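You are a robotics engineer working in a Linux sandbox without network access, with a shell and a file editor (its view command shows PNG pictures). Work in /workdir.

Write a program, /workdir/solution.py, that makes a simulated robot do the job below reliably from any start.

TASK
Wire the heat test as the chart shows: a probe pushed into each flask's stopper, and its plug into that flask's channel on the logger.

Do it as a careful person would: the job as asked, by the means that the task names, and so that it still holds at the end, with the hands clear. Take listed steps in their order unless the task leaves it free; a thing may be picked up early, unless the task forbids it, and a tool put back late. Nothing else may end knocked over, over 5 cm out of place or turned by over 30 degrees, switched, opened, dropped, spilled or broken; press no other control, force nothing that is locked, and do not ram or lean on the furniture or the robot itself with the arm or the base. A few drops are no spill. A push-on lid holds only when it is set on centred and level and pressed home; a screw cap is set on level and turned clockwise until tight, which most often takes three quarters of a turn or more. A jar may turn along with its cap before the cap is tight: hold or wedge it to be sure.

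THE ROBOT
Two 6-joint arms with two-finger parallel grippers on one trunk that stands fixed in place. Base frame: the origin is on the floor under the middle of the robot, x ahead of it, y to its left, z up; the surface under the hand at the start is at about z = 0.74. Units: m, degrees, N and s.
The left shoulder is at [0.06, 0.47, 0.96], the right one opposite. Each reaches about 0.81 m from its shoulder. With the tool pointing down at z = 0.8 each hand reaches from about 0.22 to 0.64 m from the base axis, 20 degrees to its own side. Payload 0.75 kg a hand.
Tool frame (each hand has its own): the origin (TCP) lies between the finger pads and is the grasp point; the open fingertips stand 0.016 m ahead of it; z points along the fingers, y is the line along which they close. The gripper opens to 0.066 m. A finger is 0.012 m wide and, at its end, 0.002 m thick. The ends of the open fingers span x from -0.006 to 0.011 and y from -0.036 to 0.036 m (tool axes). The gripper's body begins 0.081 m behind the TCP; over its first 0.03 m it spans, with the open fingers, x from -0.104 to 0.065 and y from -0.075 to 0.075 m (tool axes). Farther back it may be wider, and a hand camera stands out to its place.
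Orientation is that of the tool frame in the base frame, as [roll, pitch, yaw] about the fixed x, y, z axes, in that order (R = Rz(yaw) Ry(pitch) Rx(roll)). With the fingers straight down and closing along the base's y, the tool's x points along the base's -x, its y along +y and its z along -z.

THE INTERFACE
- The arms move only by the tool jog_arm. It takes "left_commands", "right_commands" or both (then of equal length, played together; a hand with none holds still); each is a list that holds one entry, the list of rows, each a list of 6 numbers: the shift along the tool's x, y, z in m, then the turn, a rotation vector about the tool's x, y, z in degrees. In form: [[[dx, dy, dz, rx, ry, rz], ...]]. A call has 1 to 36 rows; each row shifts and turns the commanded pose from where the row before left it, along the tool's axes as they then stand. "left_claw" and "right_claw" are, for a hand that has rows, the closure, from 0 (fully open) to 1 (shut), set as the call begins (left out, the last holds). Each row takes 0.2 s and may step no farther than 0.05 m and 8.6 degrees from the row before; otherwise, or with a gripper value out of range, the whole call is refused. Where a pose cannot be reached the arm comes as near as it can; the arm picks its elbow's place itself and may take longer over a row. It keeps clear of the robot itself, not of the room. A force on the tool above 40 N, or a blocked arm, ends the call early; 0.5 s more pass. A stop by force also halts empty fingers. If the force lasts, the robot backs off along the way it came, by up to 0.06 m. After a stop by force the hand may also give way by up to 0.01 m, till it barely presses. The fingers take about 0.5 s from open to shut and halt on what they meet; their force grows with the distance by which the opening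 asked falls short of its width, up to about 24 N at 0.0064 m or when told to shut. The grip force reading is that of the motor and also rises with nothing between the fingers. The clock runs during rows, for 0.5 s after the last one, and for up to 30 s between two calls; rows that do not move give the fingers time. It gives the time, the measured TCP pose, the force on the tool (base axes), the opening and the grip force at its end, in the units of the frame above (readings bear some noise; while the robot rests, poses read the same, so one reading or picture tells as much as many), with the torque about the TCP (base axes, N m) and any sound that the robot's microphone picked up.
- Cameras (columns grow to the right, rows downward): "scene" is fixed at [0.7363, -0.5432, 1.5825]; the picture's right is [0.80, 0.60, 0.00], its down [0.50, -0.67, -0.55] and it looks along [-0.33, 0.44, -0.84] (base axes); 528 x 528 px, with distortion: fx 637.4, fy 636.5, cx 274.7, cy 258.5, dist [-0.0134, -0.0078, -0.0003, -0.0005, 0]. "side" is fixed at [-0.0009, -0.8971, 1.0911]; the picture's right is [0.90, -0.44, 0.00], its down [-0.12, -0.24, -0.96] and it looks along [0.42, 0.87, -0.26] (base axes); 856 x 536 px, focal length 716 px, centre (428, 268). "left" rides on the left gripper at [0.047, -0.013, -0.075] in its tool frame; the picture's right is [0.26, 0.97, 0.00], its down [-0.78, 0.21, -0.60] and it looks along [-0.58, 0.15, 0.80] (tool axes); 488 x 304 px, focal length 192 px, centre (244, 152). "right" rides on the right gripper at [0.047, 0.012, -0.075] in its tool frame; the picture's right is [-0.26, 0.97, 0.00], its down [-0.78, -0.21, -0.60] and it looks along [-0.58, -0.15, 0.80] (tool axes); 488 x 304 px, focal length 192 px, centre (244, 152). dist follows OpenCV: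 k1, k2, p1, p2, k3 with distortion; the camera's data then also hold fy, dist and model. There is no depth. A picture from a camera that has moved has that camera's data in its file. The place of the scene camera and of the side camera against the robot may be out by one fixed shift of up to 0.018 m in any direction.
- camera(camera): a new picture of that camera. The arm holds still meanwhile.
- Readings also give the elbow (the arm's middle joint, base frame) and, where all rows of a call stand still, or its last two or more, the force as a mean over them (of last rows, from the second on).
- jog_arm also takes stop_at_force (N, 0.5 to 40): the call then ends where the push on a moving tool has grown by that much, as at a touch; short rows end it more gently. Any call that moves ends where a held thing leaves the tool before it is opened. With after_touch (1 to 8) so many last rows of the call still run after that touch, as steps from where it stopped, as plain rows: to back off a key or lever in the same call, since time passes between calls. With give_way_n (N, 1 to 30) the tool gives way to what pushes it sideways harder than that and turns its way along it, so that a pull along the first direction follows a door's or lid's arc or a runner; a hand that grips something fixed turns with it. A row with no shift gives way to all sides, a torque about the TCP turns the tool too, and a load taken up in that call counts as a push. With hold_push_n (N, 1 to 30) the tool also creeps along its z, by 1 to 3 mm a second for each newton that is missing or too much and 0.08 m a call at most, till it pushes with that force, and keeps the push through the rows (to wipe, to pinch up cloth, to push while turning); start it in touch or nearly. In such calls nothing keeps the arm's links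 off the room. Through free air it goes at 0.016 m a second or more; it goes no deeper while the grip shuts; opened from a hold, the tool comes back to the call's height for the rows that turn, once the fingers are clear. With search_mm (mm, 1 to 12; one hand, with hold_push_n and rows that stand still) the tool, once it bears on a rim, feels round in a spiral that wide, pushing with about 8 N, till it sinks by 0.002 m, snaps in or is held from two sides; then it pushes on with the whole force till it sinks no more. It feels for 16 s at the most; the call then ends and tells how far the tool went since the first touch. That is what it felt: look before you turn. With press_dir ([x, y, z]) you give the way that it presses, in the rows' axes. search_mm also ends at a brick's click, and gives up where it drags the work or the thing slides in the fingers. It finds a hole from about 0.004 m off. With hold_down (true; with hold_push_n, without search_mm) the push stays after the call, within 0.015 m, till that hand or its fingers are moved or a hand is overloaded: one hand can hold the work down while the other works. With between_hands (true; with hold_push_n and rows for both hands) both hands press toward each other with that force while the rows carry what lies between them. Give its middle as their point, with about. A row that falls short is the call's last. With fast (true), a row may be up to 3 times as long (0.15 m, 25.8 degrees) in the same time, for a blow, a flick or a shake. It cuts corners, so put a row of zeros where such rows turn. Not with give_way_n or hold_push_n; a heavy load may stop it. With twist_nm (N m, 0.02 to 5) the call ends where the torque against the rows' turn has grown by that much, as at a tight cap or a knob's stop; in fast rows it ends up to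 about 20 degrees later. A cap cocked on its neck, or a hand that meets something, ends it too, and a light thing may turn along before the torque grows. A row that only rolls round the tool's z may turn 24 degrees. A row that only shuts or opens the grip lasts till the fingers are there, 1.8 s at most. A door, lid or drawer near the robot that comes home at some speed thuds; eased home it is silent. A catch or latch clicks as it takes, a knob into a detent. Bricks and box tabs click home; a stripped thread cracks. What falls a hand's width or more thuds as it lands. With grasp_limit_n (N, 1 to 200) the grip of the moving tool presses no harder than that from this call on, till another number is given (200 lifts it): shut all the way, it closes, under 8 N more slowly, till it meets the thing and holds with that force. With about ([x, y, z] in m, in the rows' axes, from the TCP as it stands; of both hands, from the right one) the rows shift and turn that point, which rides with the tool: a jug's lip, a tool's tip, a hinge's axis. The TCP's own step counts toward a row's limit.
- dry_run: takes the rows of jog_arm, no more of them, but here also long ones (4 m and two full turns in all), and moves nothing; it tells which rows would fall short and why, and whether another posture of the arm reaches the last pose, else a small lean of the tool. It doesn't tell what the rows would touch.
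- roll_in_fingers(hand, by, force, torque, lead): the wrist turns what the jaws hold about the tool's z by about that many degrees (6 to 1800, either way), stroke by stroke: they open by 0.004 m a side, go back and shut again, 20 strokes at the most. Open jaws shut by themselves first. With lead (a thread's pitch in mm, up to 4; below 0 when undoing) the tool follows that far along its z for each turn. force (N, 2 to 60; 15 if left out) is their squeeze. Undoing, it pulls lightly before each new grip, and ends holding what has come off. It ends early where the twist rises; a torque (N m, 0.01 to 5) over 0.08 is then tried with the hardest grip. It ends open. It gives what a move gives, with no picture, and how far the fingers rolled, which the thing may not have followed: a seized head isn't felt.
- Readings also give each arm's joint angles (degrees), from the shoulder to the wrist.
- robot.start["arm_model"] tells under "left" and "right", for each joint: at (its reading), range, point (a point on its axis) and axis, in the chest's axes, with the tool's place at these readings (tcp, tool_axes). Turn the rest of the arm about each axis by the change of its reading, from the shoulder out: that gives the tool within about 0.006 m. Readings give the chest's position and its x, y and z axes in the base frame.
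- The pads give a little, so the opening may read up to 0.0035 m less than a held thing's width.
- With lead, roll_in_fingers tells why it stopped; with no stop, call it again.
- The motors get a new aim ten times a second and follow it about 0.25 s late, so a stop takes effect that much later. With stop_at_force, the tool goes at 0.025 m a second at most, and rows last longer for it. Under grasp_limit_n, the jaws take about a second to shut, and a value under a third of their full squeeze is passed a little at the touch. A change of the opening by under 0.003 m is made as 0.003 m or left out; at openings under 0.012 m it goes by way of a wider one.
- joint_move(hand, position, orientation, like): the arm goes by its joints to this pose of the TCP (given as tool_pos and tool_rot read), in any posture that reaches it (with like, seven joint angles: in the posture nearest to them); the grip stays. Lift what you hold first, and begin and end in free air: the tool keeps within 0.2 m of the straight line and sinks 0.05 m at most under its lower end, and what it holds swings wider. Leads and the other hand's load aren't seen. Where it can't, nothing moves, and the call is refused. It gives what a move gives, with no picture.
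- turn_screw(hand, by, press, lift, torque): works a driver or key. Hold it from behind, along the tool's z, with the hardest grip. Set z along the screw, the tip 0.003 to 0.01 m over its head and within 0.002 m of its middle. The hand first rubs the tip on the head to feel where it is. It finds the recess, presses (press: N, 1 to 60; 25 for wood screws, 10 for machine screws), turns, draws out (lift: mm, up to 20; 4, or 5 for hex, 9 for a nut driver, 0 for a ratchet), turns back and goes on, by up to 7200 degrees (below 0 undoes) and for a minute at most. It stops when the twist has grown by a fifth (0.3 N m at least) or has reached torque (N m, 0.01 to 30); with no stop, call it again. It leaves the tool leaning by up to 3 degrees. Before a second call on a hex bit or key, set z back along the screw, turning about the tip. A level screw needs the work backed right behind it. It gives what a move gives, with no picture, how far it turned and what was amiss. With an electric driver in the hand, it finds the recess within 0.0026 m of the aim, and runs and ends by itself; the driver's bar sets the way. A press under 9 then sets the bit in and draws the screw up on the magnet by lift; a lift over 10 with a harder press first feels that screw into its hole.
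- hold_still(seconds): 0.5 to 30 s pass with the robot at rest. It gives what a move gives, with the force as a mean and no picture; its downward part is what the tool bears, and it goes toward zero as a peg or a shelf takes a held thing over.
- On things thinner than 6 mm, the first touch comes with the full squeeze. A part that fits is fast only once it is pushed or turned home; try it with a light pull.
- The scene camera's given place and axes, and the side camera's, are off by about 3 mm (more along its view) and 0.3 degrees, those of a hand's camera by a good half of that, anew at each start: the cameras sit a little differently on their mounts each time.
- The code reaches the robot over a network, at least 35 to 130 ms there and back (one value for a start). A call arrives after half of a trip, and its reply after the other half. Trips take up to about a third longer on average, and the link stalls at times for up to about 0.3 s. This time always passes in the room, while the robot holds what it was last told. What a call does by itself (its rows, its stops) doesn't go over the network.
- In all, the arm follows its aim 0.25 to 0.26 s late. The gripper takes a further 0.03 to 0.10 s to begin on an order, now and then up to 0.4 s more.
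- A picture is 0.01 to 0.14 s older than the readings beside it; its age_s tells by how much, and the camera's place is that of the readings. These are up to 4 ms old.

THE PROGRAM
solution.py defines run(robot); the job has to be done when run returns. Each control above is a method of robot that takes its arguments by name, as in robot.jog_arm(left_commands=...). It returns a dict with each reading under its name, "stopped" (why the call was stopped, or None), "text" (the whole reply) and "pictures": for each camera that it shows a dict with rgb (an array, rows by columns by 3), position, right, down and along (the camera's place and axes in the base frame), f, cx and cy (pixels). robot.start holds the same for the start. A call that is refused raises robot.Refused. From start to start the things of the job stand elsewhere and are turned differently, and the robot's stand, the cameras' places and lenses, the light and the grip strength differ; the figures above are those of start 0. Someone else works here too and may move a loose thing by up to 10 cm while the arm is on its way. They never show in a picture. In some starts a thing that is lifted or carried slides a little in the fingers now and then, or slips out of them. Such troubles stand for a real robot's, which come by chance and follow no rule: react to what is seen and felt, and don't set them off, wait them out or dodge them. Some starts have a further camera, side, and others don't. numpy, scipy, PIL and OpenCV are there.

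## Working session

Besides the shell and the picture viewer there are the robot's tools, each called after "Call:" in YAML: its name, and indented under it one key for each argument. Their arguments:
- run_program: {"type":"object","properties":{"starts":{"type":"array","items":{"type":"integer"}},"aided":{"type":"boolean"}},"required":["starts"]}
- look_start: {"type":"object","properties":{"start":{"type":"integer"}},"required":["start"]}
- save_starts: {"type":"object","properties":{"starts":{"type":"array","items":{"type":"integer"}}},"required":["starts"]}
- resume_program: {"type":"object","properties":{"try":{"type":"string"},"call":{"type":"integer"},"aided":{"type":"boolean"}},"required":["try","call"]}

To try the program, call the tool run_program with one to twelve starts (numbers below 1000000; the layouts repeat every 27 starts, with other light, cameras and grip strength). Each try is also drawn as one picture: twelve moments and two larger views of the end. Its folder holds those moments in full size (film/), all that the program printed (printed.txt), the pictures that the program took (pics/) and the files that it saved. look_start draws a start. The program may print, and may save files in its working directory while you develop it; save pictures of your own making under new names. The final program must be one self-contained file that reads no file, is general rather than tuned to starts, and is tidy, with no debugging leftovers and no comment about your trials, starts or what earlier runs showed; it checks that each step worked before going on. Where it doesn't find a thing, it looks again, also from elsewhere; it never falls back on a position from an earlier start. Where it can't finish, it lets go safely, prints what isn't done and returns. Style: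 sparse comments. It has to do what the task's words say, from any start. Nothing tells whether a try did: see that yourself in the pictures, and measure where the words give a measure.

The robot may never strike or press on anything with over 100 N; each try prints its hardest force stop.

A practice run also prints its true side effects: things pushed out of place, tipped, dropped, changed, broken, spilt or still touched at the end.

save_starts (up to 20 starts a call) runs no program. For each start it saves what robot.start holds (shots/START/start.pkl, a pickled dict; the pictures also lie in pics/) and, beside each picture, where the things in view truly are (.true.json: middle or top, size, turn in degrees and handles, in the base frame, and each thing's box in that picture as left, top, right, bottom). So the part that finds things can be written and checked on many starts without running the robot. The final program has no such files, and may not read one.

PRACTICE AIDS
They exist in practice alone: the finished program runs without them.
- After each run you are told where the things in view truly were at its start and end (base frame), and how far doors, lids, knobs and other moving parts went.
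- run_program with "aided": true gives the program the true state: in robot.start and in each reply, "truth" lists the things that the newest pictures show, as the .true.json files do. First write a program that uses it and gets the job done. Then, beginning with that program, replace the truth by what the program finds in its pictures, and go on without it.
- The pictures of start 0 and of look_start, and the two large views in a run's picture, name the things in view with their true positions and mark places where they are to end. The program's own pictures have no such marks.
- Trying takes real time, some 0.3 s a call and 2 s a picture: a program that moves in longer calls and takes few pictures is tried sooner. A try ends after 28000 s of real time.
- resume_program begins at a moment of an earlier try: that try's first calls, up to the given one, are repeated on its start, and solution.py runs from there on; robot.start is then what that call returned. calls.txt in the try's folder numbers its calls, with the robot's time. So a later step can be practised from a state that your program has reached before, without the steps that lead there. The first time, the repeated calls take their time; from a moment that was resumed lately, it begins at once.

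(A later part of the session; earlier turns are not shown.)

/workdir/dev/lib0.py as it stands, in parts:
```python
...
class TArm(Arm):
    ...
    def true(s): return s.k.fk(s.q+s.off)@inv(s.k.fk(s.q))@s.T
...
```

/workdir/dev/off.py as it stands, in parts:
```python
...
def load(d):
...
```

```bash
cd /workdir && cat src/i_job.py
```

```text
# x, y, z, yaw, tilt and bank of the left hand; the right one mirrors them.
SURVEY = [(0.30, 0.20, 1.05, 0, -10, 0), (0.40, 0.16, 1.04, -30, -15, 0), (0.42, 0.14, 1.00, -15, 20, 0),
          (0.34, 0.20, 1.00, 10, 35, 0), (0.42, 0.30, 1.08, -35, 30, 0), (0.36, 0.36, 1.12, -40, 0, -20),
          (0.42, 0.40, 1.02, 0, -15, 0), (0.28, 0.40, 1.00, 20, -20, 0), (0.30, 0.30, 0.98, -70, -35, 0),
          (0.38, 0.26, 1.00, -90, -45, 0), (0.36, 0.18, 1.06, -90, -20, 20), (0.30, 0.14, 1.10, -45, 5, 15)]


def sweep(arm, offset):
    """Pictures of the table from many sides."""
    arm.jaws(arm.OPENING)
    shots = [arm.shoot()]
    for x, y, z, yaw, tilt, bank in SURVEY:
        R = aimed(arm.sign * yaw * DEG, tilt * DEG, arm.sign * bank * DEG)
        q = arm.solve(pose(np.add([x, y, z], offset) * [1, arm.sign, 1], R))
        if arm.kin.room(q) > -4 * DEG:
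            arm.move(q, 0.035)
            shots.append(arm.shoot())
    return shots


def attempt(step, *args):
    """Run a step that the job can do without."""
    try:
        step(*args)
    except TROUBLES as trouble:
        print(f'Going on although {trouble}.')


class Job:
    def __init__(self, robot):
        self.arms = self.left, self.right = [Arm(robot, side) for side in ('left', 'right')]
        self.room = Room(self.arms)
        self.probes = self.plugs = None
        self.wiring = []
        self.partner = {}
        self.plugged = {}
        self.tries = Counter()
        self.undone = []

    def survey(self):
        """Calibrate both arms, find the logger, the flasks and the leads, and read the chart."""
        for arm in self.arms:
            arm.move(arm.solve(parked(arm)), 0.035)
        for offset in ((0, 0, 0), (0.015, -0.03, 0.01), (-0.02, 0.03, 0.015), (0, -0.06, 0.02)):
            self.room, shots = Room(self.arms), []
            for arm in self.arms:
                shots += sweep(arm, offset)
                self.room.park(arm)
            try:
                return self.understand(shots)
            except TROUBLES as trouble:
                print(f'Looking again: {trouble}.')
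        raise Trouble('the bench could not be made out')

    def understand(self, shots):
        room, points = self.room, calibrate(self.arms, shots)
        room.sockets = find_sockets(shots, np.array([0.52, -0.08, room.table + LOGGER_HEIGHT]), (0.17, 0.42))
        if room.sockets is None:
            raise Trouble('the logger was not found')
        room.table = np.median(room.sockets[:, 2]) - LOGGER_HEIGHT
        holes = find_flasks(shots, np.array([0.54, 0.22, room.table + FLASK_HEIGHT]), (0.16, 0.36))
        room.holes = sorted(holes, key=lambda hole: length(hole - room.sockets[0]))
        room.chart = find_chart(points, room.logger_frame())
        room.marks = top_marks(shots, room.logger_frame(), 0.14)[0]
        room.clutter = find_clutter(shots, room.table)
        self.wiring = read_chart(shots, room)
        self.probes, self.plugs = Loose(room, PROBE, self.left), Loose(room, PLUG, self.right)
        for loose in (self.probes, self.plugs):
            loose.note(shots, len(self.wiring))
        debug('table', room.table, 'wiring', np.array(self.wiring).T.tolist(), [[p.centre[:2].round(3).tolist() for p in l.parts.values()] for l in (self.probes, self.plugs)])

    def tether(self, probe):
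        """Where the other end of a probe's lead is held fast, if it is."""
        for socket, number in self.plugged.items():
            if number == probe:
                return self.room.sockets[socket] + (PLUG.body + BOOT) * Z
        return self.plugs.where() if self.plugs.held else None

    def next_plug(self):
        """The plug in sight whose lead lies farthest back, unless it is crowded or has given trouble.

        A lead under the logger may drag it round, so it is kept for the last socket, which stays in reach.
        """
        plugs = self.plugs

        def cost(number):
            centre = plugs.parts[number].centre
            crowded = any(lead_distance(centre, other) < 0.02 for other in plugs.others(number))
            back = self.probes.parts[self.partner[number]].centre[0] + 0.08 if number in self.partner else centre[0]
            covered = self.room.covers_lead(plugs.parts[number])
            return 0.1 * crowded + 0.5 * covered + 0.04 * self.tries[number] + plugs.awkward(number) - back

        if not plugs.scan([]) and not plugs.scan(plugs.parts):
            raise Trouble('a plug was not found')
        return min(plugs.seen, key=cost)

    def tug(self):
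        """Lift the held plug until one probe follows; returns that probe's number."""
        probes, plugs = self.probes, self.plugs
        free = [n for n in probes.parts if n not in self.partner.values()]
        if len(free) == 1:
            return free[0]
        for rise in (0.05, 0.04, 0.04, 0.03, 0.03):
            before, known = dict(probes.parts), probes.seen
            away = unit((plugs.where() - np.mean([before[n].centre for n in free], 0)) * [0.3, 1, 0])
            plugs.carry(shifted(self.right.tool(), 0.018 * away + rise * Z))
            known = known & probes.scan(free)
            gone = {n: (probes.parts[n].centre - before[n].centre) @ away for n in free}
            first, second = sorted(free, key=gone.get)[::-1][:2]
            if known >= {first, second} and gone[second] > max(0.009, 0.4 * gone[first]):
                self.tries[plugs.held.number] += 4
                raise Trouble('another lead lies on the one that was lifted')
            if known >= set(free) and 0.009 < gone[first] < 0.06 and gone[second] < 0.4 * gone[first]:
                return first
        plugs.failed[plugs.held.number].append(plugs.held.grasp)
        raise Trouble('no single probe followed a plug')

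    def draw_out(self, probe):
        """Move the held plug out of the other hand's way, and pull its probe into the open if it lies awkwardly."""
        probes, plugs = self.probes, self.plugs
        aside, height = probes.parts[probe].centre[1] - 0.48, self.room.table + 0.08
        if plugs.where()[1] > aside + 0.03:
            plugs.carry(plugs.outward([0.34, aside, height]))
        probes.locate(probe)
        for _ in range(2):
            x, y, _ = probes.parts[probe].centre
            stays_near = length([x, y - 0.06] - self.left.kin.shoulder[:2]) < 0.62
            if probes.awkward(probe) and (stays_near or not probes.plan(probe, False)):
                front = 0.28 if x > 0.36 else 0.42
                plugs.carry(plugs.outward([front, y - np.sqrt(max((SPAN + 0.14) ** 2 - (x - front) ** 2, 0)), height]))
                probes.locate(probe)

    def carry_lead(self, probe_pose, plug_pose):
        """Carry both ends of a lead in turns, the probe going ahead as far as the lead allows."""

        def apart(left, right):
            return length((self.left.tool(left) - self.right.tool(right))[:3, 3])

        probe_way = self.probes.way(probe_pose, plug_pose[:3, 3])
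        plug_way = self.plugs.way(plug_pose, self.probes.where())
        while probe_way or plug_way:
            if probe_way and plug_way:
                ahead = apart(probe_way[0], self.right.q) < max(SPAN + 0.01, apart(self.left.q, plug_way[0]))
            else:
                ahead = bool(probe_way)
            loose, way = (self.probes, probe_way) if ahead else (self.plugs, plug_way)
            loose.arm.move(way.pop(0), 0.022)
            debug('  carry', loose.kind.name, loose.where().round(2), round(length(self.probes.where() - self.plugs.where()), 2), loose.arm.force)
            loose.check_lead()

    def plug_in(self, socket):
        """Take a lead by both ends; the probe is held out, so that the lead hangs clear of the logger."""
        room, probes, plugs = self.room, self.probes, self.plugs
        probes.scan(probes.parts)
        room.follow_logger(self.right)
        plug = self.next_plug()
        self.tries[plug] += 1
        plugs.take(plug)
        if plug not in self.partner:
            self.partner[plug] = self.tug()
            debug('partner', self.partner)
        probe, fitting = self.partner[plug], plugs.fitting(socket)
        self.draw_out(probe)
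        probes.take(probe, plugs.where(), working=False)
        anchor = fitting.spot + (PLUG.body + BOOT) * Z
        self.carry_lead(plan_hold_out(room, self.left, probes.held.grasp, anchor), fitting.hovering())
        home = plugs.insert(fitting, socket, probes.where())
        self.plugged[socket] = probe
        attempt(room.park, self.right)
        return home

    def probe_in(self, socket, flask):
        probes, probe = self.probes, self.plugged[socket]
        tether = self.tether(probe)
        if not probes.held:
            probes.locate(probe)
        probes.take(probe, tether)
        fitting = probes.fitting(flask)
        fitting.swing_in(tether)
        return probes.insert(fitting, flask, tether)

    def free_hands(self):
        """Put down or let go of whatever the fingers have."""
        for loose in (self.probes, self.plugs):
            for _ in range(3):
                if loose.held:
                    attempt(loose.lay_down, self.tether(loose.held.number) if loose is self.probes else None)
            if loose.held or loose.arm.width < GAPE - 0.005:
                attempt(loose.release)
            attempt(self.room.rise, loose.arm)

    def persist(self, what, step, *args):
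        """Try a step until it works, and note it if it does not."""
        for _ in range(12):
            try:
                if step(*args):
                    return
                break
            except TROUBLES as trouble:
                print(f'Trying again with {what}: {trouble}.')
                self.free_hands()
        self.undone.append(what)

    def wire(self):
        for socket, flask in self.wiring:
            self.plugs.prepare(socket)
            self.probes.prepare(flask)
            if any(kind is PROBE and index > flask for kind, index in self.room.standing):
                attempt(clear_stopper, self.room, self.left, self.room.holes[flask])
                self.free_hands()
            self.persist(f'the plug for socket {socket + 1}', self.plug_in, socket)
            if socket in self.plugged:
                self.persist(f'the probe for socket {socket + 1}', self.probe_in, socket, flask)
        for arm in self.arms:
            attempt(self.room.park, arm)


def run(robot):
    job = Job(robot)
    try:
        job.survey()
    except Trouble as trouble:
        print(f'Nothing is wired: {trouble}.')
        return
    job.wire()
    print('Not done: ' + ', '.join(job.undone) + '.' if job.undone else 'All leads are wired as the chart shows.')
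```

```bash
cd /workdir && cat src/h_loose.py src/g_fit.py
```

```text
class Loose:
    """The parts of one kind that are not yet in place, each under a number that stays with it, and their arm."""

    def __init__(self, room, kind, arm):
        self.room, self.kind, self.arm = room, kind, arm
        self.parts, self.seen, self.shots = {}, set(), []
        self.failed, self.laid = defaultdict(list), defaultdict(list)
        self.missed = np.zeros(3)
        self.held, self.tilts = None, WORKING_TILTS

    def prepare(self, index):
        self.tilts = working_tilts(self.arm, self.kind, self.room.opening(self.kind, index))
        debug('tilts', self.kind.name, self.tilts)

    def note(self, shots, count):
        """Number the parts that these pictures show, and keep numbers for those still to be found."""
        centre = np.array([0.38, 0.32 * self.arm.sign, self.room.table + RADIUS])
        parts = distinct([part for shot in shots if shot.arm is self.arm
                          for part in self.find(shot, centre, (0.22, 0.32))])
        self.parts = dict(enumerate((parts + [Part(centre, self.arm.sign * Y, 0)] * count)[:count]))

    def others(self, number):
        return [part for n, part in self.parts.items() if n != number]

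    def plan(self, number, working):
        return plan_grasp(self.room, self.arm, self.kind, self.parts[number], self.others(number),
                          self.tilts if working else (), self.failed[number])

    def awkward(self, number):
        return all(not plan or plan[1] > 50 for plan in (self.plan(number, False), self.plan(number, True)))

    def find(self, shot, centre, half):
        parts = find_parts(shot, self.kind, np.r_[centre[:2], self.room.table + RADIUS], half)
        return [part for part in parts if part.score > 0.25 and self.room.in_sight(shot.origin, part.centre)]

    def look(self, points, used, found):
        """Take one more picture of some of these points; returns those that it could not show."""
        shot, rest = self.room.look_at(self.arm, points, used)
        if shot:
            self.shots.append(shot)
            found[:] = distinct(found + self.find(shot, shot.origin, 0.28))
        return rest

    def match(self, found):
        """Give the found parts their numbers, so that as few as possible have moved."""
        if not found:
            return {}
        numbers = list(self.parts)
        cost = [[np.sqrt(length(old.centre - new.centre) + 0.02 * length(old.axis - new.axis) + 0.002)
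                 - 0.01 * new.score for new in found] for old in self.parts.values()]
        return {numbers[i]: found[j] for i, j in zip(*linear_sum_assignment(cost))}

    def scan(self, wanted):
        """Bring the places up to date, searching ever wider for the wanted parts; returns the numbers seen."""
        found, used, self.shots = [], [], []
        points = np.array([part.centre for part in self.parts.values()])
        while len(points) and len(found) < len(self.parts):
            points = self.look(points, used, found)
        moved = [(self.parts[n].centre, part.centre) for n, part in self.match(found).items()]
        moved = [old for old, new in moved if length(new - old) > 0.05]
        if moved:
            self.look(np.array(moved), used, found)
        for reach, looks in ((0.0, 2), (0.12, 4), (0.35, 8), (1.0, 12)):
            missing = [number for number in self.parts if number not in self.match(found)]
            if not missing or (reach > 0.12 and not set(missing) & set(wanted)):
                break
            centres = np.array([self.parts[number].centre for number in missing])
            grid = sheet([0.2, -0.62, centres[0, 2]], X, Y, (0.56, 1.25), 0.05).reshape(-1, 3)
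            near = length(grid[:, None] - centres).min(1) < reach
            points = np.vstack([centres, grid[near & (self.room.distance(grid) > 0)]])
            for _ in range(looks):
                if len(points) and len(found) < len(self.parts):
                    points = self.look(points, used, found)
        seen = self.match(found)
        debug('scan', self.kind.name, len(used), 'looks;', {n: ((seen[n].centre - p.centre)[:2] * 1e3).round().tolist() if n in seen else None for n, p in self.parts.items()}, len(found))
        self.parts.update(seen)
        self.seen = set(seen)
        return self.seen

    def pinch(self, number, grasp):
        """Come down on a part, looking again on the way, shut the fingers on it and lift it a little."""
        arm, kind = self.arm, self.kind

        def above(height):
            part = self.parts[number]
            return peering(arm, grasp_pose(kind, part.centre, part.axis, grasp)[0], height)

        def look_again():
            old = self.parts[number]
            near = [part for part in self.find(arm.shoot(), old.centre, 0.012) if part.axis @ old.axis > 0.95]
            debug('refind', near and (((near[0].centre - old.centre) * 1e3).round(1), round(np.cross(old.axis, near[0].axis)[2] / DEG, 1), round(near[0].score, 1)))
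            if near:
                self.parts[number] = near[0]
            elif length(old.centre - self.missed) > 0.006:
                self.missed = old.centre
                raise Trouble(f'a {kind.name} is not where it was')

        debug('== grasp', kind.name, number, self.parts[number].centre[:2], self.parts[number].axis[:2].round(2), (np.array(grasp[:3]) / DEG).round())
        hold = grasp_pose(kind, Z, X, grasp)[1]
        self.failed[number].append(grasp)
        arm.jaws(GAPE)
        self.room.travel(arm, above(0.05))
        look_again()
        arm.glide(above(0.022))
        if arm.force[2] > 14:
            raise Trouble(f'something is in the way to a {kind.name}')
        look_again()
        arm.glide(above(0.006))
        arm.land(above(0), hold.front)
        if abs(grasp.bank) > 10 * DEG:
            grasp = grasp._replace(depth=grasp_depth(grasp.bank, NARROW))
            hold = grasp_pose(kind, Z, X, grasp)[1]
            arm.jaws(NARROW)
            arm.glide(above(0), 0.004)
            arm.land(above(0), hold.front)
        debug('down', ((apply(arm.tool(), hold.front) - apply(above(0), hold.front)) * 1e3).round(1), arm.force)
        arm.jaws(0)
        debug('width', arm.width)
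        if not arm.holds():
            raise Trouble(f'the fingers did not close on a {kind.name} alone')
        self.held = Held(number, grasp, hold)
        arm.glide(backed_off(arm.tool(), 0.02))
        self.check_grip()
        self.failed[number].clear()

    def check_grip(self):
        if not self.arm.holds():
            self.held = None
            raise Trouble(f'a {self.kind.name} has slipped out')

    def check_lead(self):
        self.check_grip()
        if length(self.arm.force[:2]) > 20:
            raise Trouble('a lead has caught on something')

    def where(self):
        """The middle of the held part."""
        front, axis = self.held.hold
        return apply(self.arm.tool(), front - self.kind.body / 2 * axis)

    def carry(self, T, tether=None):
        self.room.travel(self.arm, T, part_points(self.kind, *self.held.hold), tether)
        self.check_lead()

    def outward(self, centre):
        """The hand pose that holds the part at a place, with its tip to the hand's own side."""
        axes = heading(self.arm.sign * np.radians([90, 75, 60, 45]))
        T = grasp_pose(self.kind, np.array(centre), axes, self.held.grasp)[0]
        return T[(self.arm.kin.room(self.arm.solve(T)) > 8 * DEG).argmax()]

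    def way(self, T, tether):
        """Joint angles, some centimetres apart, that carry the held part to a pose if the other hand makes room."""
        arm, steps = self.arm, [self.arm.q]
        stops = self.room.route(arm, T, part_points(self.kind, *self.held.hold), tether, alone=True)
        if not stops:
            raise Trouble(f'no free way for a {self.kind.name}')
        for q in stops:
            far = length(arm.tool(q)[:3, 3] - arm.tool(steps[-1])[:3, 3])
            steps += list(np.linspace(steps[-1], q, 2 + int(far / 0.06))[1:])
        return steps[1:]

    def release(self):
        self.held = None
        self.arm.jaws(max(GAPE, self.arm.width + 0.005))
        self.room.rise(self.arm)

    def lay_down(self, tether=None):
        """Put the held part on a free place where it is easy to take."""
        self.check_grip()
        number, grasp, hold = self.held
        part = plan_place(self, number, grasp, tether)
        self.laid[number].append(part.centre)
        debug('lay', self.kind.name, number, part.centre[:2], part.axis[:2].round(2), tether is None or round(length(part.centre - tether), 2))
        T = grasp_pose(self.kind, part.centre, part.axis, grasp)[0]
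        self.carry(backed_off(T, 0.035), tether)
        self.parts[number] = part
        self.arm.glide(backed_off(T, 0.012))
        self.arm.land(shifted(T, 0.001 * Z), hold.front)
        self.release()

    def pick_up(self, number):
        """Pick a part up in a way that suits its insertion, unless another is much easier."""
        fine, rough = self.plan(number, True), self.plan(number, False)
        debug('plans', fine and round(fine[1]), rough and round(rough[1]))
        if not fine and not rough:
            raise Trouble(f'a {self.kind.name} lies where it cannot be gripped')
        self.pinch(number, (rough if not fine or (rough and fine[1] > rough[1] + 25) else fine)[0])

    def take(self, number, tether=None, working=True):
        """Get a part into the hand; if the hold is poor or unfit for its insertion, lay it down and take it anew."""
        if not self.held:
            self.pick_up(number)
        if self.arm.losing_grip() or (working and round(self.held.grasp.tilt / DEG) not in self.tilts):
            self.lay_down(tether)
            self.locate(number)
            fine = self.plan(number, True)
            if not fine:
                raise Trouble(f'a {self.kind.name} lies awkwardly')
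            self.pinch(number, fine[0])

    def locate(self, number):
        if number not in self.scan([number]):
            raise Trouble(f'a {self.kind.name} was not found')

    def fitting(self, index):
        """Raise the held part, and see how it lies in the hand."""
        self.arm.glide(shifted(self.arm.tool(), max(self.room.table + 0.06 - self.where()[2], 0) * Z), 0.015)
        for inward in (0, 0.06, 0.06):
            if inward:
                outward = unit(self.arm.sign * Y + (self.where()[0] - 0.33) / 0.1 * X)
                self.carry(shifted(self.arm.tool(), -inward * outward))
            self.check_grip()
            hold, tip_seen = measure_hold([self.arm.shoot()], self.kind, self.held.hold)
            if tip_seen or self.kind is PLUG:
                break
        return Fitting(self.room, self.arm, self.kind, self.room.opening(self.kind, index), hold, tip_seen)

    def insert(self, fitting, index, tether):
        """Put the held part into an opening; True if it went home."""
        fitting.enter(tether)
        home = fitting.seat()
        self.room.standing.append((self.kind, index))
        del self.parts[self.held.number]
        self.held = None
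        return home


def upright(yaw, hold):
    """The hand's orientation that points a held part straight down."""
    R = aimed(yaw, np.arctan2(hold.axis[0], hold.axis[2]))
    return rotation(np.cross(R @ hold.axis, -Z)) @ R


def approaches(arm, kind, spot, hold):
    """Yaws for going into an opening, the degrees of joint travel that each leaves, and its joint angles."""
    yaws = np.radians(np.arange(-60, 61, 5))
    R = np.array([upright(yaw, hold) for yaw in yaws])
    high, low = (arm.solve(placed(hold.front, spot + up * Z, R)) for up in (kind.pin + 0.02, 0.008))
    return yaws, np.minimum(arm.kin.room(high), arm.kin.room(low)) / DEG, low


def working_tilts(arm, kind, spot):
    """The tilts of grasp, best first, with which a part reaches an opening at ease."""
    slack = {tilt: approaches(arm, kind, spot, grasp_pose(kind, Z, X, Grasp(tilt * DEG, 0, 0, 0.005))[1])[1].max()
             for tilt in WORKING_TILTS + (38,)}
    return [tilt for tilt in slack if slack[tilt] > min(17, max(slack.values()) - 3)][:3]


def lead_over(room, arm, stopper):
    """A point, in a stopper's frame, of a lead that hangs in the probe's way; None unless three views agree on one."""
    disc = level_sheet(np.zeros(3), 0.012, 0.0015).reshape(-1, 3)
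    column = disc[length(disc) < 0.0106] + np.arange(0.002, 0.045, 0.0015)[:, None, None] * Z
    points = np.vstack([column + t * (Z - 0.8 * X) for t in (0, 0.01, 0.02)]).reshape(-1, 3)
    arm.jaws(arm.OPENING)
    for side, up, tilt in ((1, 0.05, 45), (-1, 0.05, 45), (0, 0.085, 38)):
        view = placed(FINGERTIPS, np.array([-0.085, 0.035 * side, up]), aimed(-side * 15 * DEG, tilt * DEG))
        room.travel(arm, stopper @ view)
        shot, places = arm.shoot(), apply(stopper, points)
        points = points[shot.sees(places) & (orange(shot.sample(places)) > 0.7)]
        debug('over', len(points), shot.sees(places).mean().round(2))
        if len(points) < 10:
            return None
    return points[points[:, 2] >= np.median(points[:, 2])].mean(0)


def clear_stopper(room, arm, hole):
    """Move any lead that hangs over a stopper round its front, to the side that is away from the logger."""
    x, y, _ = hole - arm.kin.shoulder
    stopper, back = pose(hole, turn(Z, 0.5 * np.arctan2(y, x))), np.array([-0.04, 0, 0.03])
    for _ in range(3):
        lead = lead_over(room, arm, stopper)
        if lead is None:
            return
        debug('lead over hole', (lead * 1e3).round())
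        grip, aside = (placed(FINGERTIPS - 0.01 * Z, np.r_[place, max(lead[2], 0.016)], aimed(0, 50 * DEG))
                       for place in (lead[:2], (-0.028, 0.029)))
        arm.jaws(0.04)
        room.travel(arm, stopper @ shifted(grip, back))
        arm.glide(stopper @ grip)
        arm.jaws(0)
        debug('width', arm.width)
        if arm.width < 0.006:
            arm.glide(stopper @ aside)
        arm.jaws(GAPE if arm.width < 0.006 else 0.045)
        arm.glide(shifted(arm.tool(), stopper[:3, :3] @ back))


class Fitting:
    """Puts the part that an arm holds into the opening at a spot."""

    def __init__(self, room, arm, kind, spot, hold, tip_seen):
        self.room, self.arm, self.kind, self.spot = room, arm, kind, spot
        self.sag, self.tip_seen, self.rear = arm.sag(), tip_seen, 0
        yaws, slack, low = approaches(arm, kind, spot, hold)
        ok = np.flatnonzero(slack > 2)
        if not len(ok):
            raise Trouble(f'the opening for a {kind.name} is out of reach')
        gap = room.clearance(arm, low[ok], GAPE, alone=True)
        worth = np.minimum(slack[ok], 25) - 0.2 * abs(yaws[ok] / DEG) + 3000 * np.minimum(gap, 0.008)
        self.yaw = yaws[ok[worth.argmax()]]
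        self.ahead, self.aside = heading(self.yaw), heading(self.yaw + arm.sign * np.pi / 2)
        self.take(hold)
        debug('yaw', round(self.yaw / DEG), 'slack', slack[yaws == self.yaw].round(), 'gap', gap[yaws[ok] == self.yaw])

    def take(self, hold):
        self.hold, self.tip, self.R = hold, hold.front + self.kind.pin * hold.axis, upright(self.yaw, hold)
        if not 0.007 < (hold.front - FINGERTIPS + 0.004 * X) @ hold.axis < self.kind.body - 0.006:
            raise Trouble(f'a {self.kind.name} has slid in the fingers')

    def where(self):
        return apply(self.arm.tool(), self.tip)

    def at(self, place):
        return placed(self.tip, place, self.R)

    def hovering(self):
        """A pose well above the opening."""
        T = self.at(self.spot + np.outer([0.13, 0.1, 0.07], Z) - 0.04 * self.ahead)
        return T[(self.arm.kin.room(self.arm.solve(T)) > 3 * DEG).argmax()]

    def swing_in(self, tether):
        """Come to the opening from the side of the lead's other end, so that the lead trails clear of the pin."""
        load = part_points(self.kind, *self.hold)
        for before in (0.1, 0.07):
            T = self.at(self.spot + 0.05 * Z - before * self.ahead - 0.07 * self.aside)
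            stops = self.room.route(self.arm, T, load, tether)
            if stops:
                return self.room.follow(self.arm, stops, 0.022)

    def line_up(self, tether, short):
        """Hold the tip before plain ground beside the opening and measure both; None if one is in doubt."""
        shots = []
        sight = self.R @ unit(self.tip - self.arm.eye()[:3, 3])
        aside = np.sign(self.kind.beside) * (self.kind.opening[0] * 1.7 + 0.006) * self.aside
        for side, back in ((1, 0.05), (-0.9, 0.04), (1, 0.03)):
            T = self.at(self.spot + side * aside - back * sight - short * self.kind.pin * self.ahead)
            if not shots:
                self.room.travel(self.arm, T, part_points(self.kind, *self.hold), tether)
            self.arm.glide(T)
            shots.append(self.arm.shoot())
        if not self.arm.holds():
            raise Trouble(f'a {self.kind.name} has slipped out')
        hold, tip_seen = measure_hold(shots, self.kind, self.hold)
        moved = length(hold.front + self.kind.pin * hold.axis - self.tip)
        debug('tip moved', round(moved * 1e3, 1), tip_seen, self.tip_seen)
        if tip_seen or moved > 0.003 or not self.tip_seen:
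            self.take(hold)
            self.tip_seen = tip_seen
        self.rear = rear_shift(shots, self.kind, self.hold)
        near = self.spot
        if self.kind is PLUG:
            near = self.room.socket_seen(shots, self.spot)
            if length(near - self.spot) > 0.01:
                shift = (near - self.spot) * [1, 1, 0]
                self.room.sockets, self.spot = self.room.sockets + shift, self.spot + shift
                return None
        seen = [(shot, find_spot(shot, near, self.kind.opening, 0.009, 3)) for shot in shots]
        debug('spots', [None if s is None else ((s - self.spot) * 1e3).round(1).tolist()[:2] for _, s in seen])
        seen = [(shot.origin, unit(spot - shot.origin)) for shot, spot in seen if spot is not None]
        if len(seen) >= 2 and self.tip_seen and moved < 0.006:
            return np.median([origin + ray * (ray @ (self.spot - origin)) for origin, ray in seen], 0)

    def press(self, axis, force, by):
        """Step down while bearing on the tip with a force; returns how far it sank."""
        arm, start = self.arm, self.where()
        T = self.at(np.r_[(start + axis)[:2] / 2, start[2] - by])
        arm.move(arm.solve(T), 0.006, self.sag + arm.sag_under(self.tip, force))
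        return (start - self.where())[2]

    def tap(self, place, floor):
        """Let the tip down on a place; True if it goes on to the floor instead of bearing."""
        self.arm.glide(self.at(place + 0.008 * Z))
        self.arm.settle(self.at(place + 0.005 * Z), self.tip, 0.0015, 2)
        self.sag, pressed = self.arm.sag(), 0
        while pressed < (0.005 if self.arm.force[2] > 5 else 0.01) and self.where()[2] > floor:
            if self.arm.losing_grip():
                self.lift_off()
                raise Trouble(f'a {self.kind.name} is slipping')
            height = self.where()[2] - 0.0018
            self.arm.glide(self.at(np.r_[place[:2], height]), 0.004)
            pressed = max(0, pressed + min(self.where()[2] - height, 0.002))
        debug('tap', local(self, self.where() - place), self.arm.force)
        return self.where()[2] <= floor

    def lift_off(self):
        self.arm.relax(self.sag)
        self.arm.glide(self.at(self.where() + 0.005 * Z))

    def find_mouth(self, spot):
        """Touch down beside the opening, and see from there where the tip has to go; None if the part has shifted."""
        if self.tap(spot + self.kind.beside * self.aside - 0.06 * self.kind.pin * self.ahead, spot[2] - 0.008):
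            self.lift_off()
            return None
        level, shot = self.where()[2], self.arm.shoot()
        self.lift_off()
        sight = unit(spot - shot.origin)
        mouth = find_spot(shot, spot + sight * (level - spot[2]) / sight[2], self.kind.opening, 0.005, 3)
        shift = rear_shift([shot], self.kind, self.hold) - self.rear
        debug('mouth', None if mouth is None else local(self, mouth - spot), 'shift', round(shift * 1e3, 1))
        return mouth if abs(shift) < 0.0015 and level < spot[2] + 0.005 else None

    def feel_for(self, mouth, doubt):
        """Tap where the opening is likeliest, ruling out each place that bears; True once the tip is in."""
        spring = (0.0007 + 0.022 * self.kind.pin) * unit((self.arm.kin.shoulder - mouth) * [1, 1, 0])
        points, floor = level_sheet(mouth, 0.007, 0.00025), mouth[2] - self.kind.play
        chance = np.exp(-(length(points - mouth - np.mean([spring] + self.arm.offsets, 0)) / doubt) ** 2)
        for _ in range(6):
            place = points.reshape(-1, 3)[ndimage.gaussian_filter(chance, 3).argmax()]
            self.tap(place, floor)
            for force in (5, 6, 7, 8):
                tip = self.where()
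                if floor < tip[2] < mouth[2] - 0.3 * self.kind.play and length((tip - place)[:2]) < 0.003:
                    self.press(tip, -force * Z, self.kind.play / 2)
                    debug('  chamfer', local(self, self.where() - mouth))
            debug('  aim', local(self, place - mouth), 'at', local(self, self.where() - mouth))
            if length((self.where() - place)[:2]) > 0.0045:  # the part has turned in the fingers
                self.lift_off()
                return False
            if self.where()[2] <= floor:
                self.spot = place
                self.arm.offsets.append(((place + self.where()) / 2 - mouth) * [1, 1, 0])
                return True
            chance *= 1 - 0.85 * np.exp(-(length((points - (place + self.where()) / 2)[..., :2]) / 0.0011) ** 4)
            self.lift_off()
        return False

    def enter(self, tether):
        """Get the tip into the opening, whose place is then known."""
        for short, doubt in zip((0.12, 0.12, 0.02, 0.22, 0.12), (0.0019, 0.0028, 0.0022, 0.0036, 0.0028)):
            spot = self.line_up(tether, short)
            mouth = None if spot is None else self.find_mouth(spot)
            if mouth is not None and self.feel_for(mouth, doubt):
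                return
        raise Trouble(f'a {self.kind.name} did not find its opening')

    def push(self):
        """Push straight down, rocking the part when it sticks; True if it snapped home."""
        force, sunk, snapped = 3, 0.002, False
        for step in range(70):
            rock = 0.4 * max(force - 7, 0) * heading(self.yaw + np.pi + 2.4 * step)
            sunk = self.press(self.spot, rock - force * Z, np.clip(1.5 * sunk, 0.001, 0.005))
            force = max(0, force + 3 - 1200 * sunk)
            short = self.where()[2] - self.spot[2] + self.kind.pin
            debug('  push', local(self, self.where() - self.spot), self.arm.force, round(force), (rotation_vector(self.arm.tool()[:3, :3] @ self.R.T) / DEG).round(1), self.arm.snapped)
            if length((self.where() - self.spot)[:2]) > 0.008:
                self.lift_off()
                raise Trouble(f'a {self.kind.name} went past its opening')
            if snapped or short < -0.005 or force > (17 if short < 0.001 else 27) or length(self.arm.force) > 32:
                break
            snapped = self.arm.snapped
        return snapped or self.arm.snapped

    def let_go(self):
        """Open the fingers and draw them back from around the standing part."""
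        self.arm.relax(self.sag)
        self.arm.jaws(GAPE)
        self.arm.glide(shifted(self.arm.tool(), 0.004 * Z - 0.03 * self.ahead))
        self.arm.glide(shifted(self.arm.tool(), 0.01 * Z - 0.04 * self.ahead), 0.02)

    def seat(self):
        """Push the part home and let go; take a new grip and push again while it stands proud."""
        snapped, before = False, np.inf
        for _ in range(4):
            snapped |= self.push()
            self.let_go()
            self.arm.jaws(self.arm.OPENING)
            try:
                proud = stands_proud(self.arm.shoot(), self.kind, self.spot)
            except Trouble:
                if snapped:
                    return True
                raise
            debug('seat', snapped, round(proud * 1e3, 1))
            if proud < 0.0015 + 0.0006 * snapped or (snapped and before - 0.001 < proud < 0.004):
                return True
            before = proud
            T = self.at(self.spot + (proud - self.kind.pin) * Z)
            self.arm.jaws(GAPE)
            self.arm.glide(shifted(T, 0.002 * Z - 0.025 * self.ahead))
            self.arm.glide(T)
            self.arm.settle(T, self.hold.front, 0.001)
            self.sag = self.arm.sag()
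            self.arm.jaws(0)
        self.let_go()
        return False
```

```bash
cd /workdir && python3 - <<'E'
import json
for s in range(27):
    d=json.load(open(f'shots/{s}/pics/000_scene.true.json'))
    th=d['things'] if isinstance(d,dict) and 'things' in d else d
    if s==0: print([t['name'] for t in th]); print(th[0])
E
```

```text
['probe lead', 'temperature probe', 'logger plug', 'probe lead', 'temperature probe', 'logger plug', 'probe lead', 'temperature probe', 'logger plug', 'probe lead', 'temperature probe', 'logger plug', 'probe lead', 'temperature probe', 'logger plug', 'test flask']
{'name': 'probe lead', 'centre': [0.274, -0.087, 0.743], 'corners': [[0.28, -0.384, 0.747], [0.262, 0.21, 0.747], [0.262, 0.21, 0.747], [0.28, -0.384, 0.747]], 'top_z': 0.747, 'box': [92, 105, 315, 340]}
```

```bash
cd /workdir && python3 - <<'E'
import json, numpy as np
for s in range(27):
    d=json.load(open(f'shots/{s}/pics/000_scene.true.json'))
    th=d['things'] if isinstance(d,dict) and 'things' in d else d
    pr=[t['centre'] for t in th if t['name']=='temperature probe']
    pl=[t['centre'] for t in th if t['name']=='logger plug']
    ld=[t for t in th if t['name']=='probe lead']
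    if len(pr)!=5 or len(pl)!=5:
        print(s,'count',len(pr),len(pl)); 
    n=min(len(pr),len(pl))
    cr=[(i,j) for i in range(n) for j in range(i+1,n) if (pr[i][0]-pr[j][0])*(pl[i][0]-pl[j][0])<0]
    print(s,'plug x',[round(p[0],2) for p in pl],'probe x',[round(p[0],2) for p in pr],'cross',cr, 'top',[l['top_z'] for l in ld])
E
```

```text
0 plug x [0.28, 0.32, 0.36, 0.4, 0.4] probe x [0.26, 0.32, 0.36, 0.4, 0.46] cross [(3, 4)] top [0.747, 0.747, 0.747, 0.747, 0.747]
1 plug x [0.28, 0.32, 0.36, 0.33, 0.43] probe x [0.28, 0.32, 0.36, 0.39, 0.48] cross [(2, 3)] top [0.747, 0.747, 0.747, 0.747, 0.747]
2 plug x [0.27, 0.34, 0.31, 0.38, 0.51] probe x [0.27, 0.31, 0.36, 0.4, 0.48] cross [(1, 2)] top [0.747, 0.748, 0.748, 0.747, 0.747]
3 plug x [0.26, 0.34, 0.35, 0.4, 0.44] probe x [0.26, 0.47, 0.33, 0.38, 0.43] cross [(1, 2), (1, 3), (1, 4)] top [0.747, 0.747, 0.747, 0.747, 0.747]
4 plug x [0.27, 0.32, 0.36, 0.36, 0.45] probe x [0.25, 0.31, 0.36, 0.4, 0.46] cross [] top [0.747, 0.747, 0.747, 0.747, 0.747]
5 plug x [0.26, 0.27, 0.36, 0.4, 0.5] probe x [0.26, 0.3, 0.36, 0.4, 0.46] cross [] top [0.747, 0.747, 0.747, 0.747, 0.747]
6 plug x [0.27, 0.3, 0.36, 0.4, 0.4] probe x [0.27, 0.31, 0.36, 0.4, 0.47] cross [] top [0.747, 0.747, 0.747, 0.747, 0.747]
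7 plug x [0.22, 0.26, 0.32, 0.28, 0.35] probe x [0.23, 0.26, 0.31, 0.36, 0.37] cross [(2, 3)] top [0.747, 0.747, 0.748, 0.747, 0.747]
8 plug x [0.26, 0.33, 0.36, 0.4, 0.44] probe x [0.28, 0.32, 0.34, 0.4, 0.47] cross [] top [0.747, 0.747, 0.747, 0.747, 0.747]
9 plug x [0.25, 0.3, 0.36, 0.4, 0.45] probe x [0.26, 0.32, 0.36, 0.39, 0.48] cross [] top [0.747, 0.747, 0.747, 0.747, 0.747]
10 plug x [0.21, 0.26, 0.28, 0.33, 0.44] probe x [0.21, 0.25, 0.31, 0.35, 0.39] cross [] top [0.747, 0.747, 0.747, 0.747, 0.747]
11 plug x [0.27, 0.32, 0.36, 0.41, 0.51] probe x [0.28, 0.32, 0.36, 0.4, 0.46] cross [] top [0.747, 0.747, 0.747, 0.747, 0.747]
12 plug x [0.22, 0.27, 0.31, 0.36, 0.41] probe x [0.21, 0.26, 0.31, 0.35, 0.43] cross [] top [0.747, 0.747, 0.747, 0.747, 0.747]
13 plug x [0.27, 0.31, 0.36, 0.39, 0.48] probe x [0.25, 0.31, 0.35, 0.39, 0.46] cross [] top [0.747, 0.747, 0.747, 0.747, 0.747]
14 plug x [0.23, 0.25, 0.3, 0.46, 0.4] probe x [0.22, 0.28, 0.28, 0.34, 0.42] cross [(3, 4)] top [0.747, 0.747, 0.747, 0.747, 0.747]
15 plug x [0.28, 0.32, 0.35, 0.39, 0.45] probe x [0.27, 0.32, 0.36, 0.4, 0.47] cross [] top [0.747, 0.747, 0.747, 0.747, 0.747]
16 plug x [0.26, 0.32, 0.36, 0.4, 0.45] probe x [0.26, 0.31, 0.36, 0.4, 0.47] cross [] top [0.747, 0.747, 0.747, 0.747, 0.747]
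17 plug x [0.28, 0.32, 0.37, 0.4, 0.41] probe x [0.26, 0.32, 0.35, 0.4, 0.48] cross [] top [0.747, 0.747, 0.747, 0.747, 0.747]
18 plug x [0.2, 0.32, 0.43, 0.34, 0.39] probe x [0.21, 0.27, 0.43, 0.34, 0.38] cross [] top [0.747, 0.747, 0.747, 0.747, 0.747]
19 plug x [0.22, 0.27, 0.31, 0.35, 0.36] probe x [0.23, 0.27, 0.31, 0.35, 0.42] cross [] top [0.747, 0.747, 0.747, 0.747, 0.747]
20 plug x [0.31, 0.36, 0.41, 0.5, 0.49] probe x [0.3, 0.36, 0.38, 0.53, 0.51] cross [] top [0.747, 0.747, 0.747, 0.747, 0.747]
21 plug x [0.21, 0.26, 0.31, 0.35, 0.39] probe x [0.23, 0.27, 0.31, 0.34, 0.39] cross [] top [0.747, 0.747, 0.747, 0.747, 0.747]
22 plug x [0.25, 0.26, 0.35, 0.34, 0.39] probe x [0.22, 0.27, 0.42, 0.32, 0.42] cross [(2, 4)] top [0.747, 0.747, 0.747, 0.747, 0.747]
23 plug x [0.22, 0.27, 0.31, 0.35, 0.41] probe x [0.23, 0.27, 0.31, 0.35, 0.44] cross [] top [0.747, 0.747, 0.747, 0.747, 0.749]
24 plug x [0.22, 0.26, 0.3, 0.35, 0.4] probe x [0.23, 0.27, 0.31, 0.35, 0.43] cross [] top [0.747, 0.747, 0.747, 0.747, 0.747]
25 plug x [0.26, 0.26, 0.34, 0.4, 0.43] probe x [0.27, 0.31, 0.35, 0.49, 0.48] cross [(3, 4)] top [0.747, 0.747, 0.747, 0.747, 0.747]
26 plug x [0.28, 0.32, 0.36, 0.33, 0.43] probe x [0.26, 0.32, 0.36, 0.39, 0.43] cross [(2, 3)] top [0.747, 0.747, 0.747, 0.747, 0.747]
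```

```bash
cd /workdir && ls runs/054_start246 runs/054_start246/film; grep -n "partner\|Trying\|== grasp\|seat" runs/054_start246/out.txt | cut -c1-200
```

```text
runs/054_start246:
calls.txt
film
film.png
out.txt
pics
printed.txt
rec.pkl
solution.py

runs/054_start246/film:
00_0s.png
01_37s.png
02_105s.png
03_155s.png
04_216s.png
05_306s.png
06_424s.png
07_584s.png
08_804s.png
09_939s.png
10_1098s.png
11_1249s.png
14:[c62 p29] == grasp plug 2 [ 0.4468 -0.201 ] [ 0.01 -1.  ] [0. 0. 0.]
21:[c83 p32] == grasp plug 2 [ 0.3197 -0.2003] [-0.08 -1.  ] [43.  0.  0.]
27:[c98 p35] partner {2: 3}
34:[c102 p37] == grasp probe 3 [0.4401 0.404 ] [0.01 1.  ] [43.  0. -6.]
73:[c170 p44] seat True 0.3
102:[c221 p50] seat True 0.8
110:[c232 p55] == grasp plug 1 [ 0.4027 -0.1816] [ 0.03 -1.  ] [43.  0.  0.]
116:[c250 p58] partner {2: 3, 1: 2}
123:[c254 p60] == grasp probe 2 [0.3866 0.4115] [-0.02  1.  ] [43.  0.  0.]
159:[c316 p67] seat True 0.0
207:[c394 p85] seat True 0.8
214:[c400 p88] == grasp plug 0 [ 0.3644 -0.2403] [-0.14 -0.99] [43.  0.  0.]
220:[c412 p91] partner {2: 3, 1: 2, 0: 4}
228:[c421 p95] == grasp probe 4 [0.4938 0.2774] [0.48 0.88] [43. 15. -6.]
253:[c452 p100] Trying again with the plug for socket 3: the logger has moved.
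262:[c478 p104] == grasp plug 4 [ 0.3598 -0.154 ] [ 0.05 -1.  ] [20.  0.  0.]
269:[c498 p107] == grasp plug 4 [ 0.3407 -0.2008] [ 0. -1.] [43.  0.  0.]
276:[c519 p112] partner {2: 3, 1: 2, 0: 4, 4: 1}
283:[c523 p114] == grasp probe 1 [0.3389 0.3888] [-0.02  1.  ] [43.  0.  0.]
321:[c587 p121] seat True 0.3
350:[c638 p127] seat True 1.0
358:[c647 p131] == grasp plug 3 [ 0.2632 -0.2193] [-0. -1.] [43.  0.  0.]
363:[c657 p133] partner {2: 3, 1: 2, 0: 4, 4: 1, 3: 0}
370:[c661 p135] == grasp probe 0 [0.2697 0.4249] [0. 1.] [43.  0.  0.]
407:[c723 p142] seat True 0.3
437:[c776 p148] seat True 0.8
445:[c785 p152] == grasp plug 0 [ 0.3634 -0.2619] [-0.35 -0.94] [40.  0.  0.]
456:[c799 p156] == grasp probe 4 [0.4342 0.3541] [0.29 0.96] [43.  0.  0.]
478:[c827 p161] Trying again with the plug for socket 6: the logger has moved.
485:[c851 p165] == grasp plug 0 [ 0.3003 -0.2776] [-0.48 -0.88] [43.  0.  0.]
496:[c866 p169] == grasp probe 4 [0.3647 0.334 ] [0.39 0.92] [40.  0.  0.]
536:[c932 p176] seat True 0.3
567:[c986 p182] seat True 0.8
```

```bash
cd /workdir && for d in runs/*; do s=${d##*start}; if [ $((s % 27)) -eq 3 ]; then echo "== $d"; cat $d/printed.txt 2>/dev/null | grep -v "^\[" | tail -8 | cut -c1-200; grep -h "partner" $d/out.txt 2>/dev/null | tail -1; fi; done
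```

```text
== runs/009_start3
== runs/020_start3
rying again with the plug for socket 3: a plug is not where it was.
== runs/022_start3
[c703 p103] partner {2: 1, 3: 2, 0: 4, 1: 3, 4: 0}
== runs/023_start3
[c397 p98] partner {1: 1, 3: 2, 0: 3, 2: 4, 4: 0}
== runs/033_start57
[c489 p97] partner {3: 4, 1: 1, 0: 2, 4: 3, 2: 0}
== runs/034_start84
[c921 p140] partner {2: 4, 1: 2, 0: 3, 4: 1, 3: 0}
== runs/035_start111
[c872 p143] partner {2: 4, 1: 2, 0: 3, 3: 1, 4: 0}
== runs/054_start246
[c657 p133] partner {2: 3, 1: 2, 0: 4, 4: 1, 3: 0}
```

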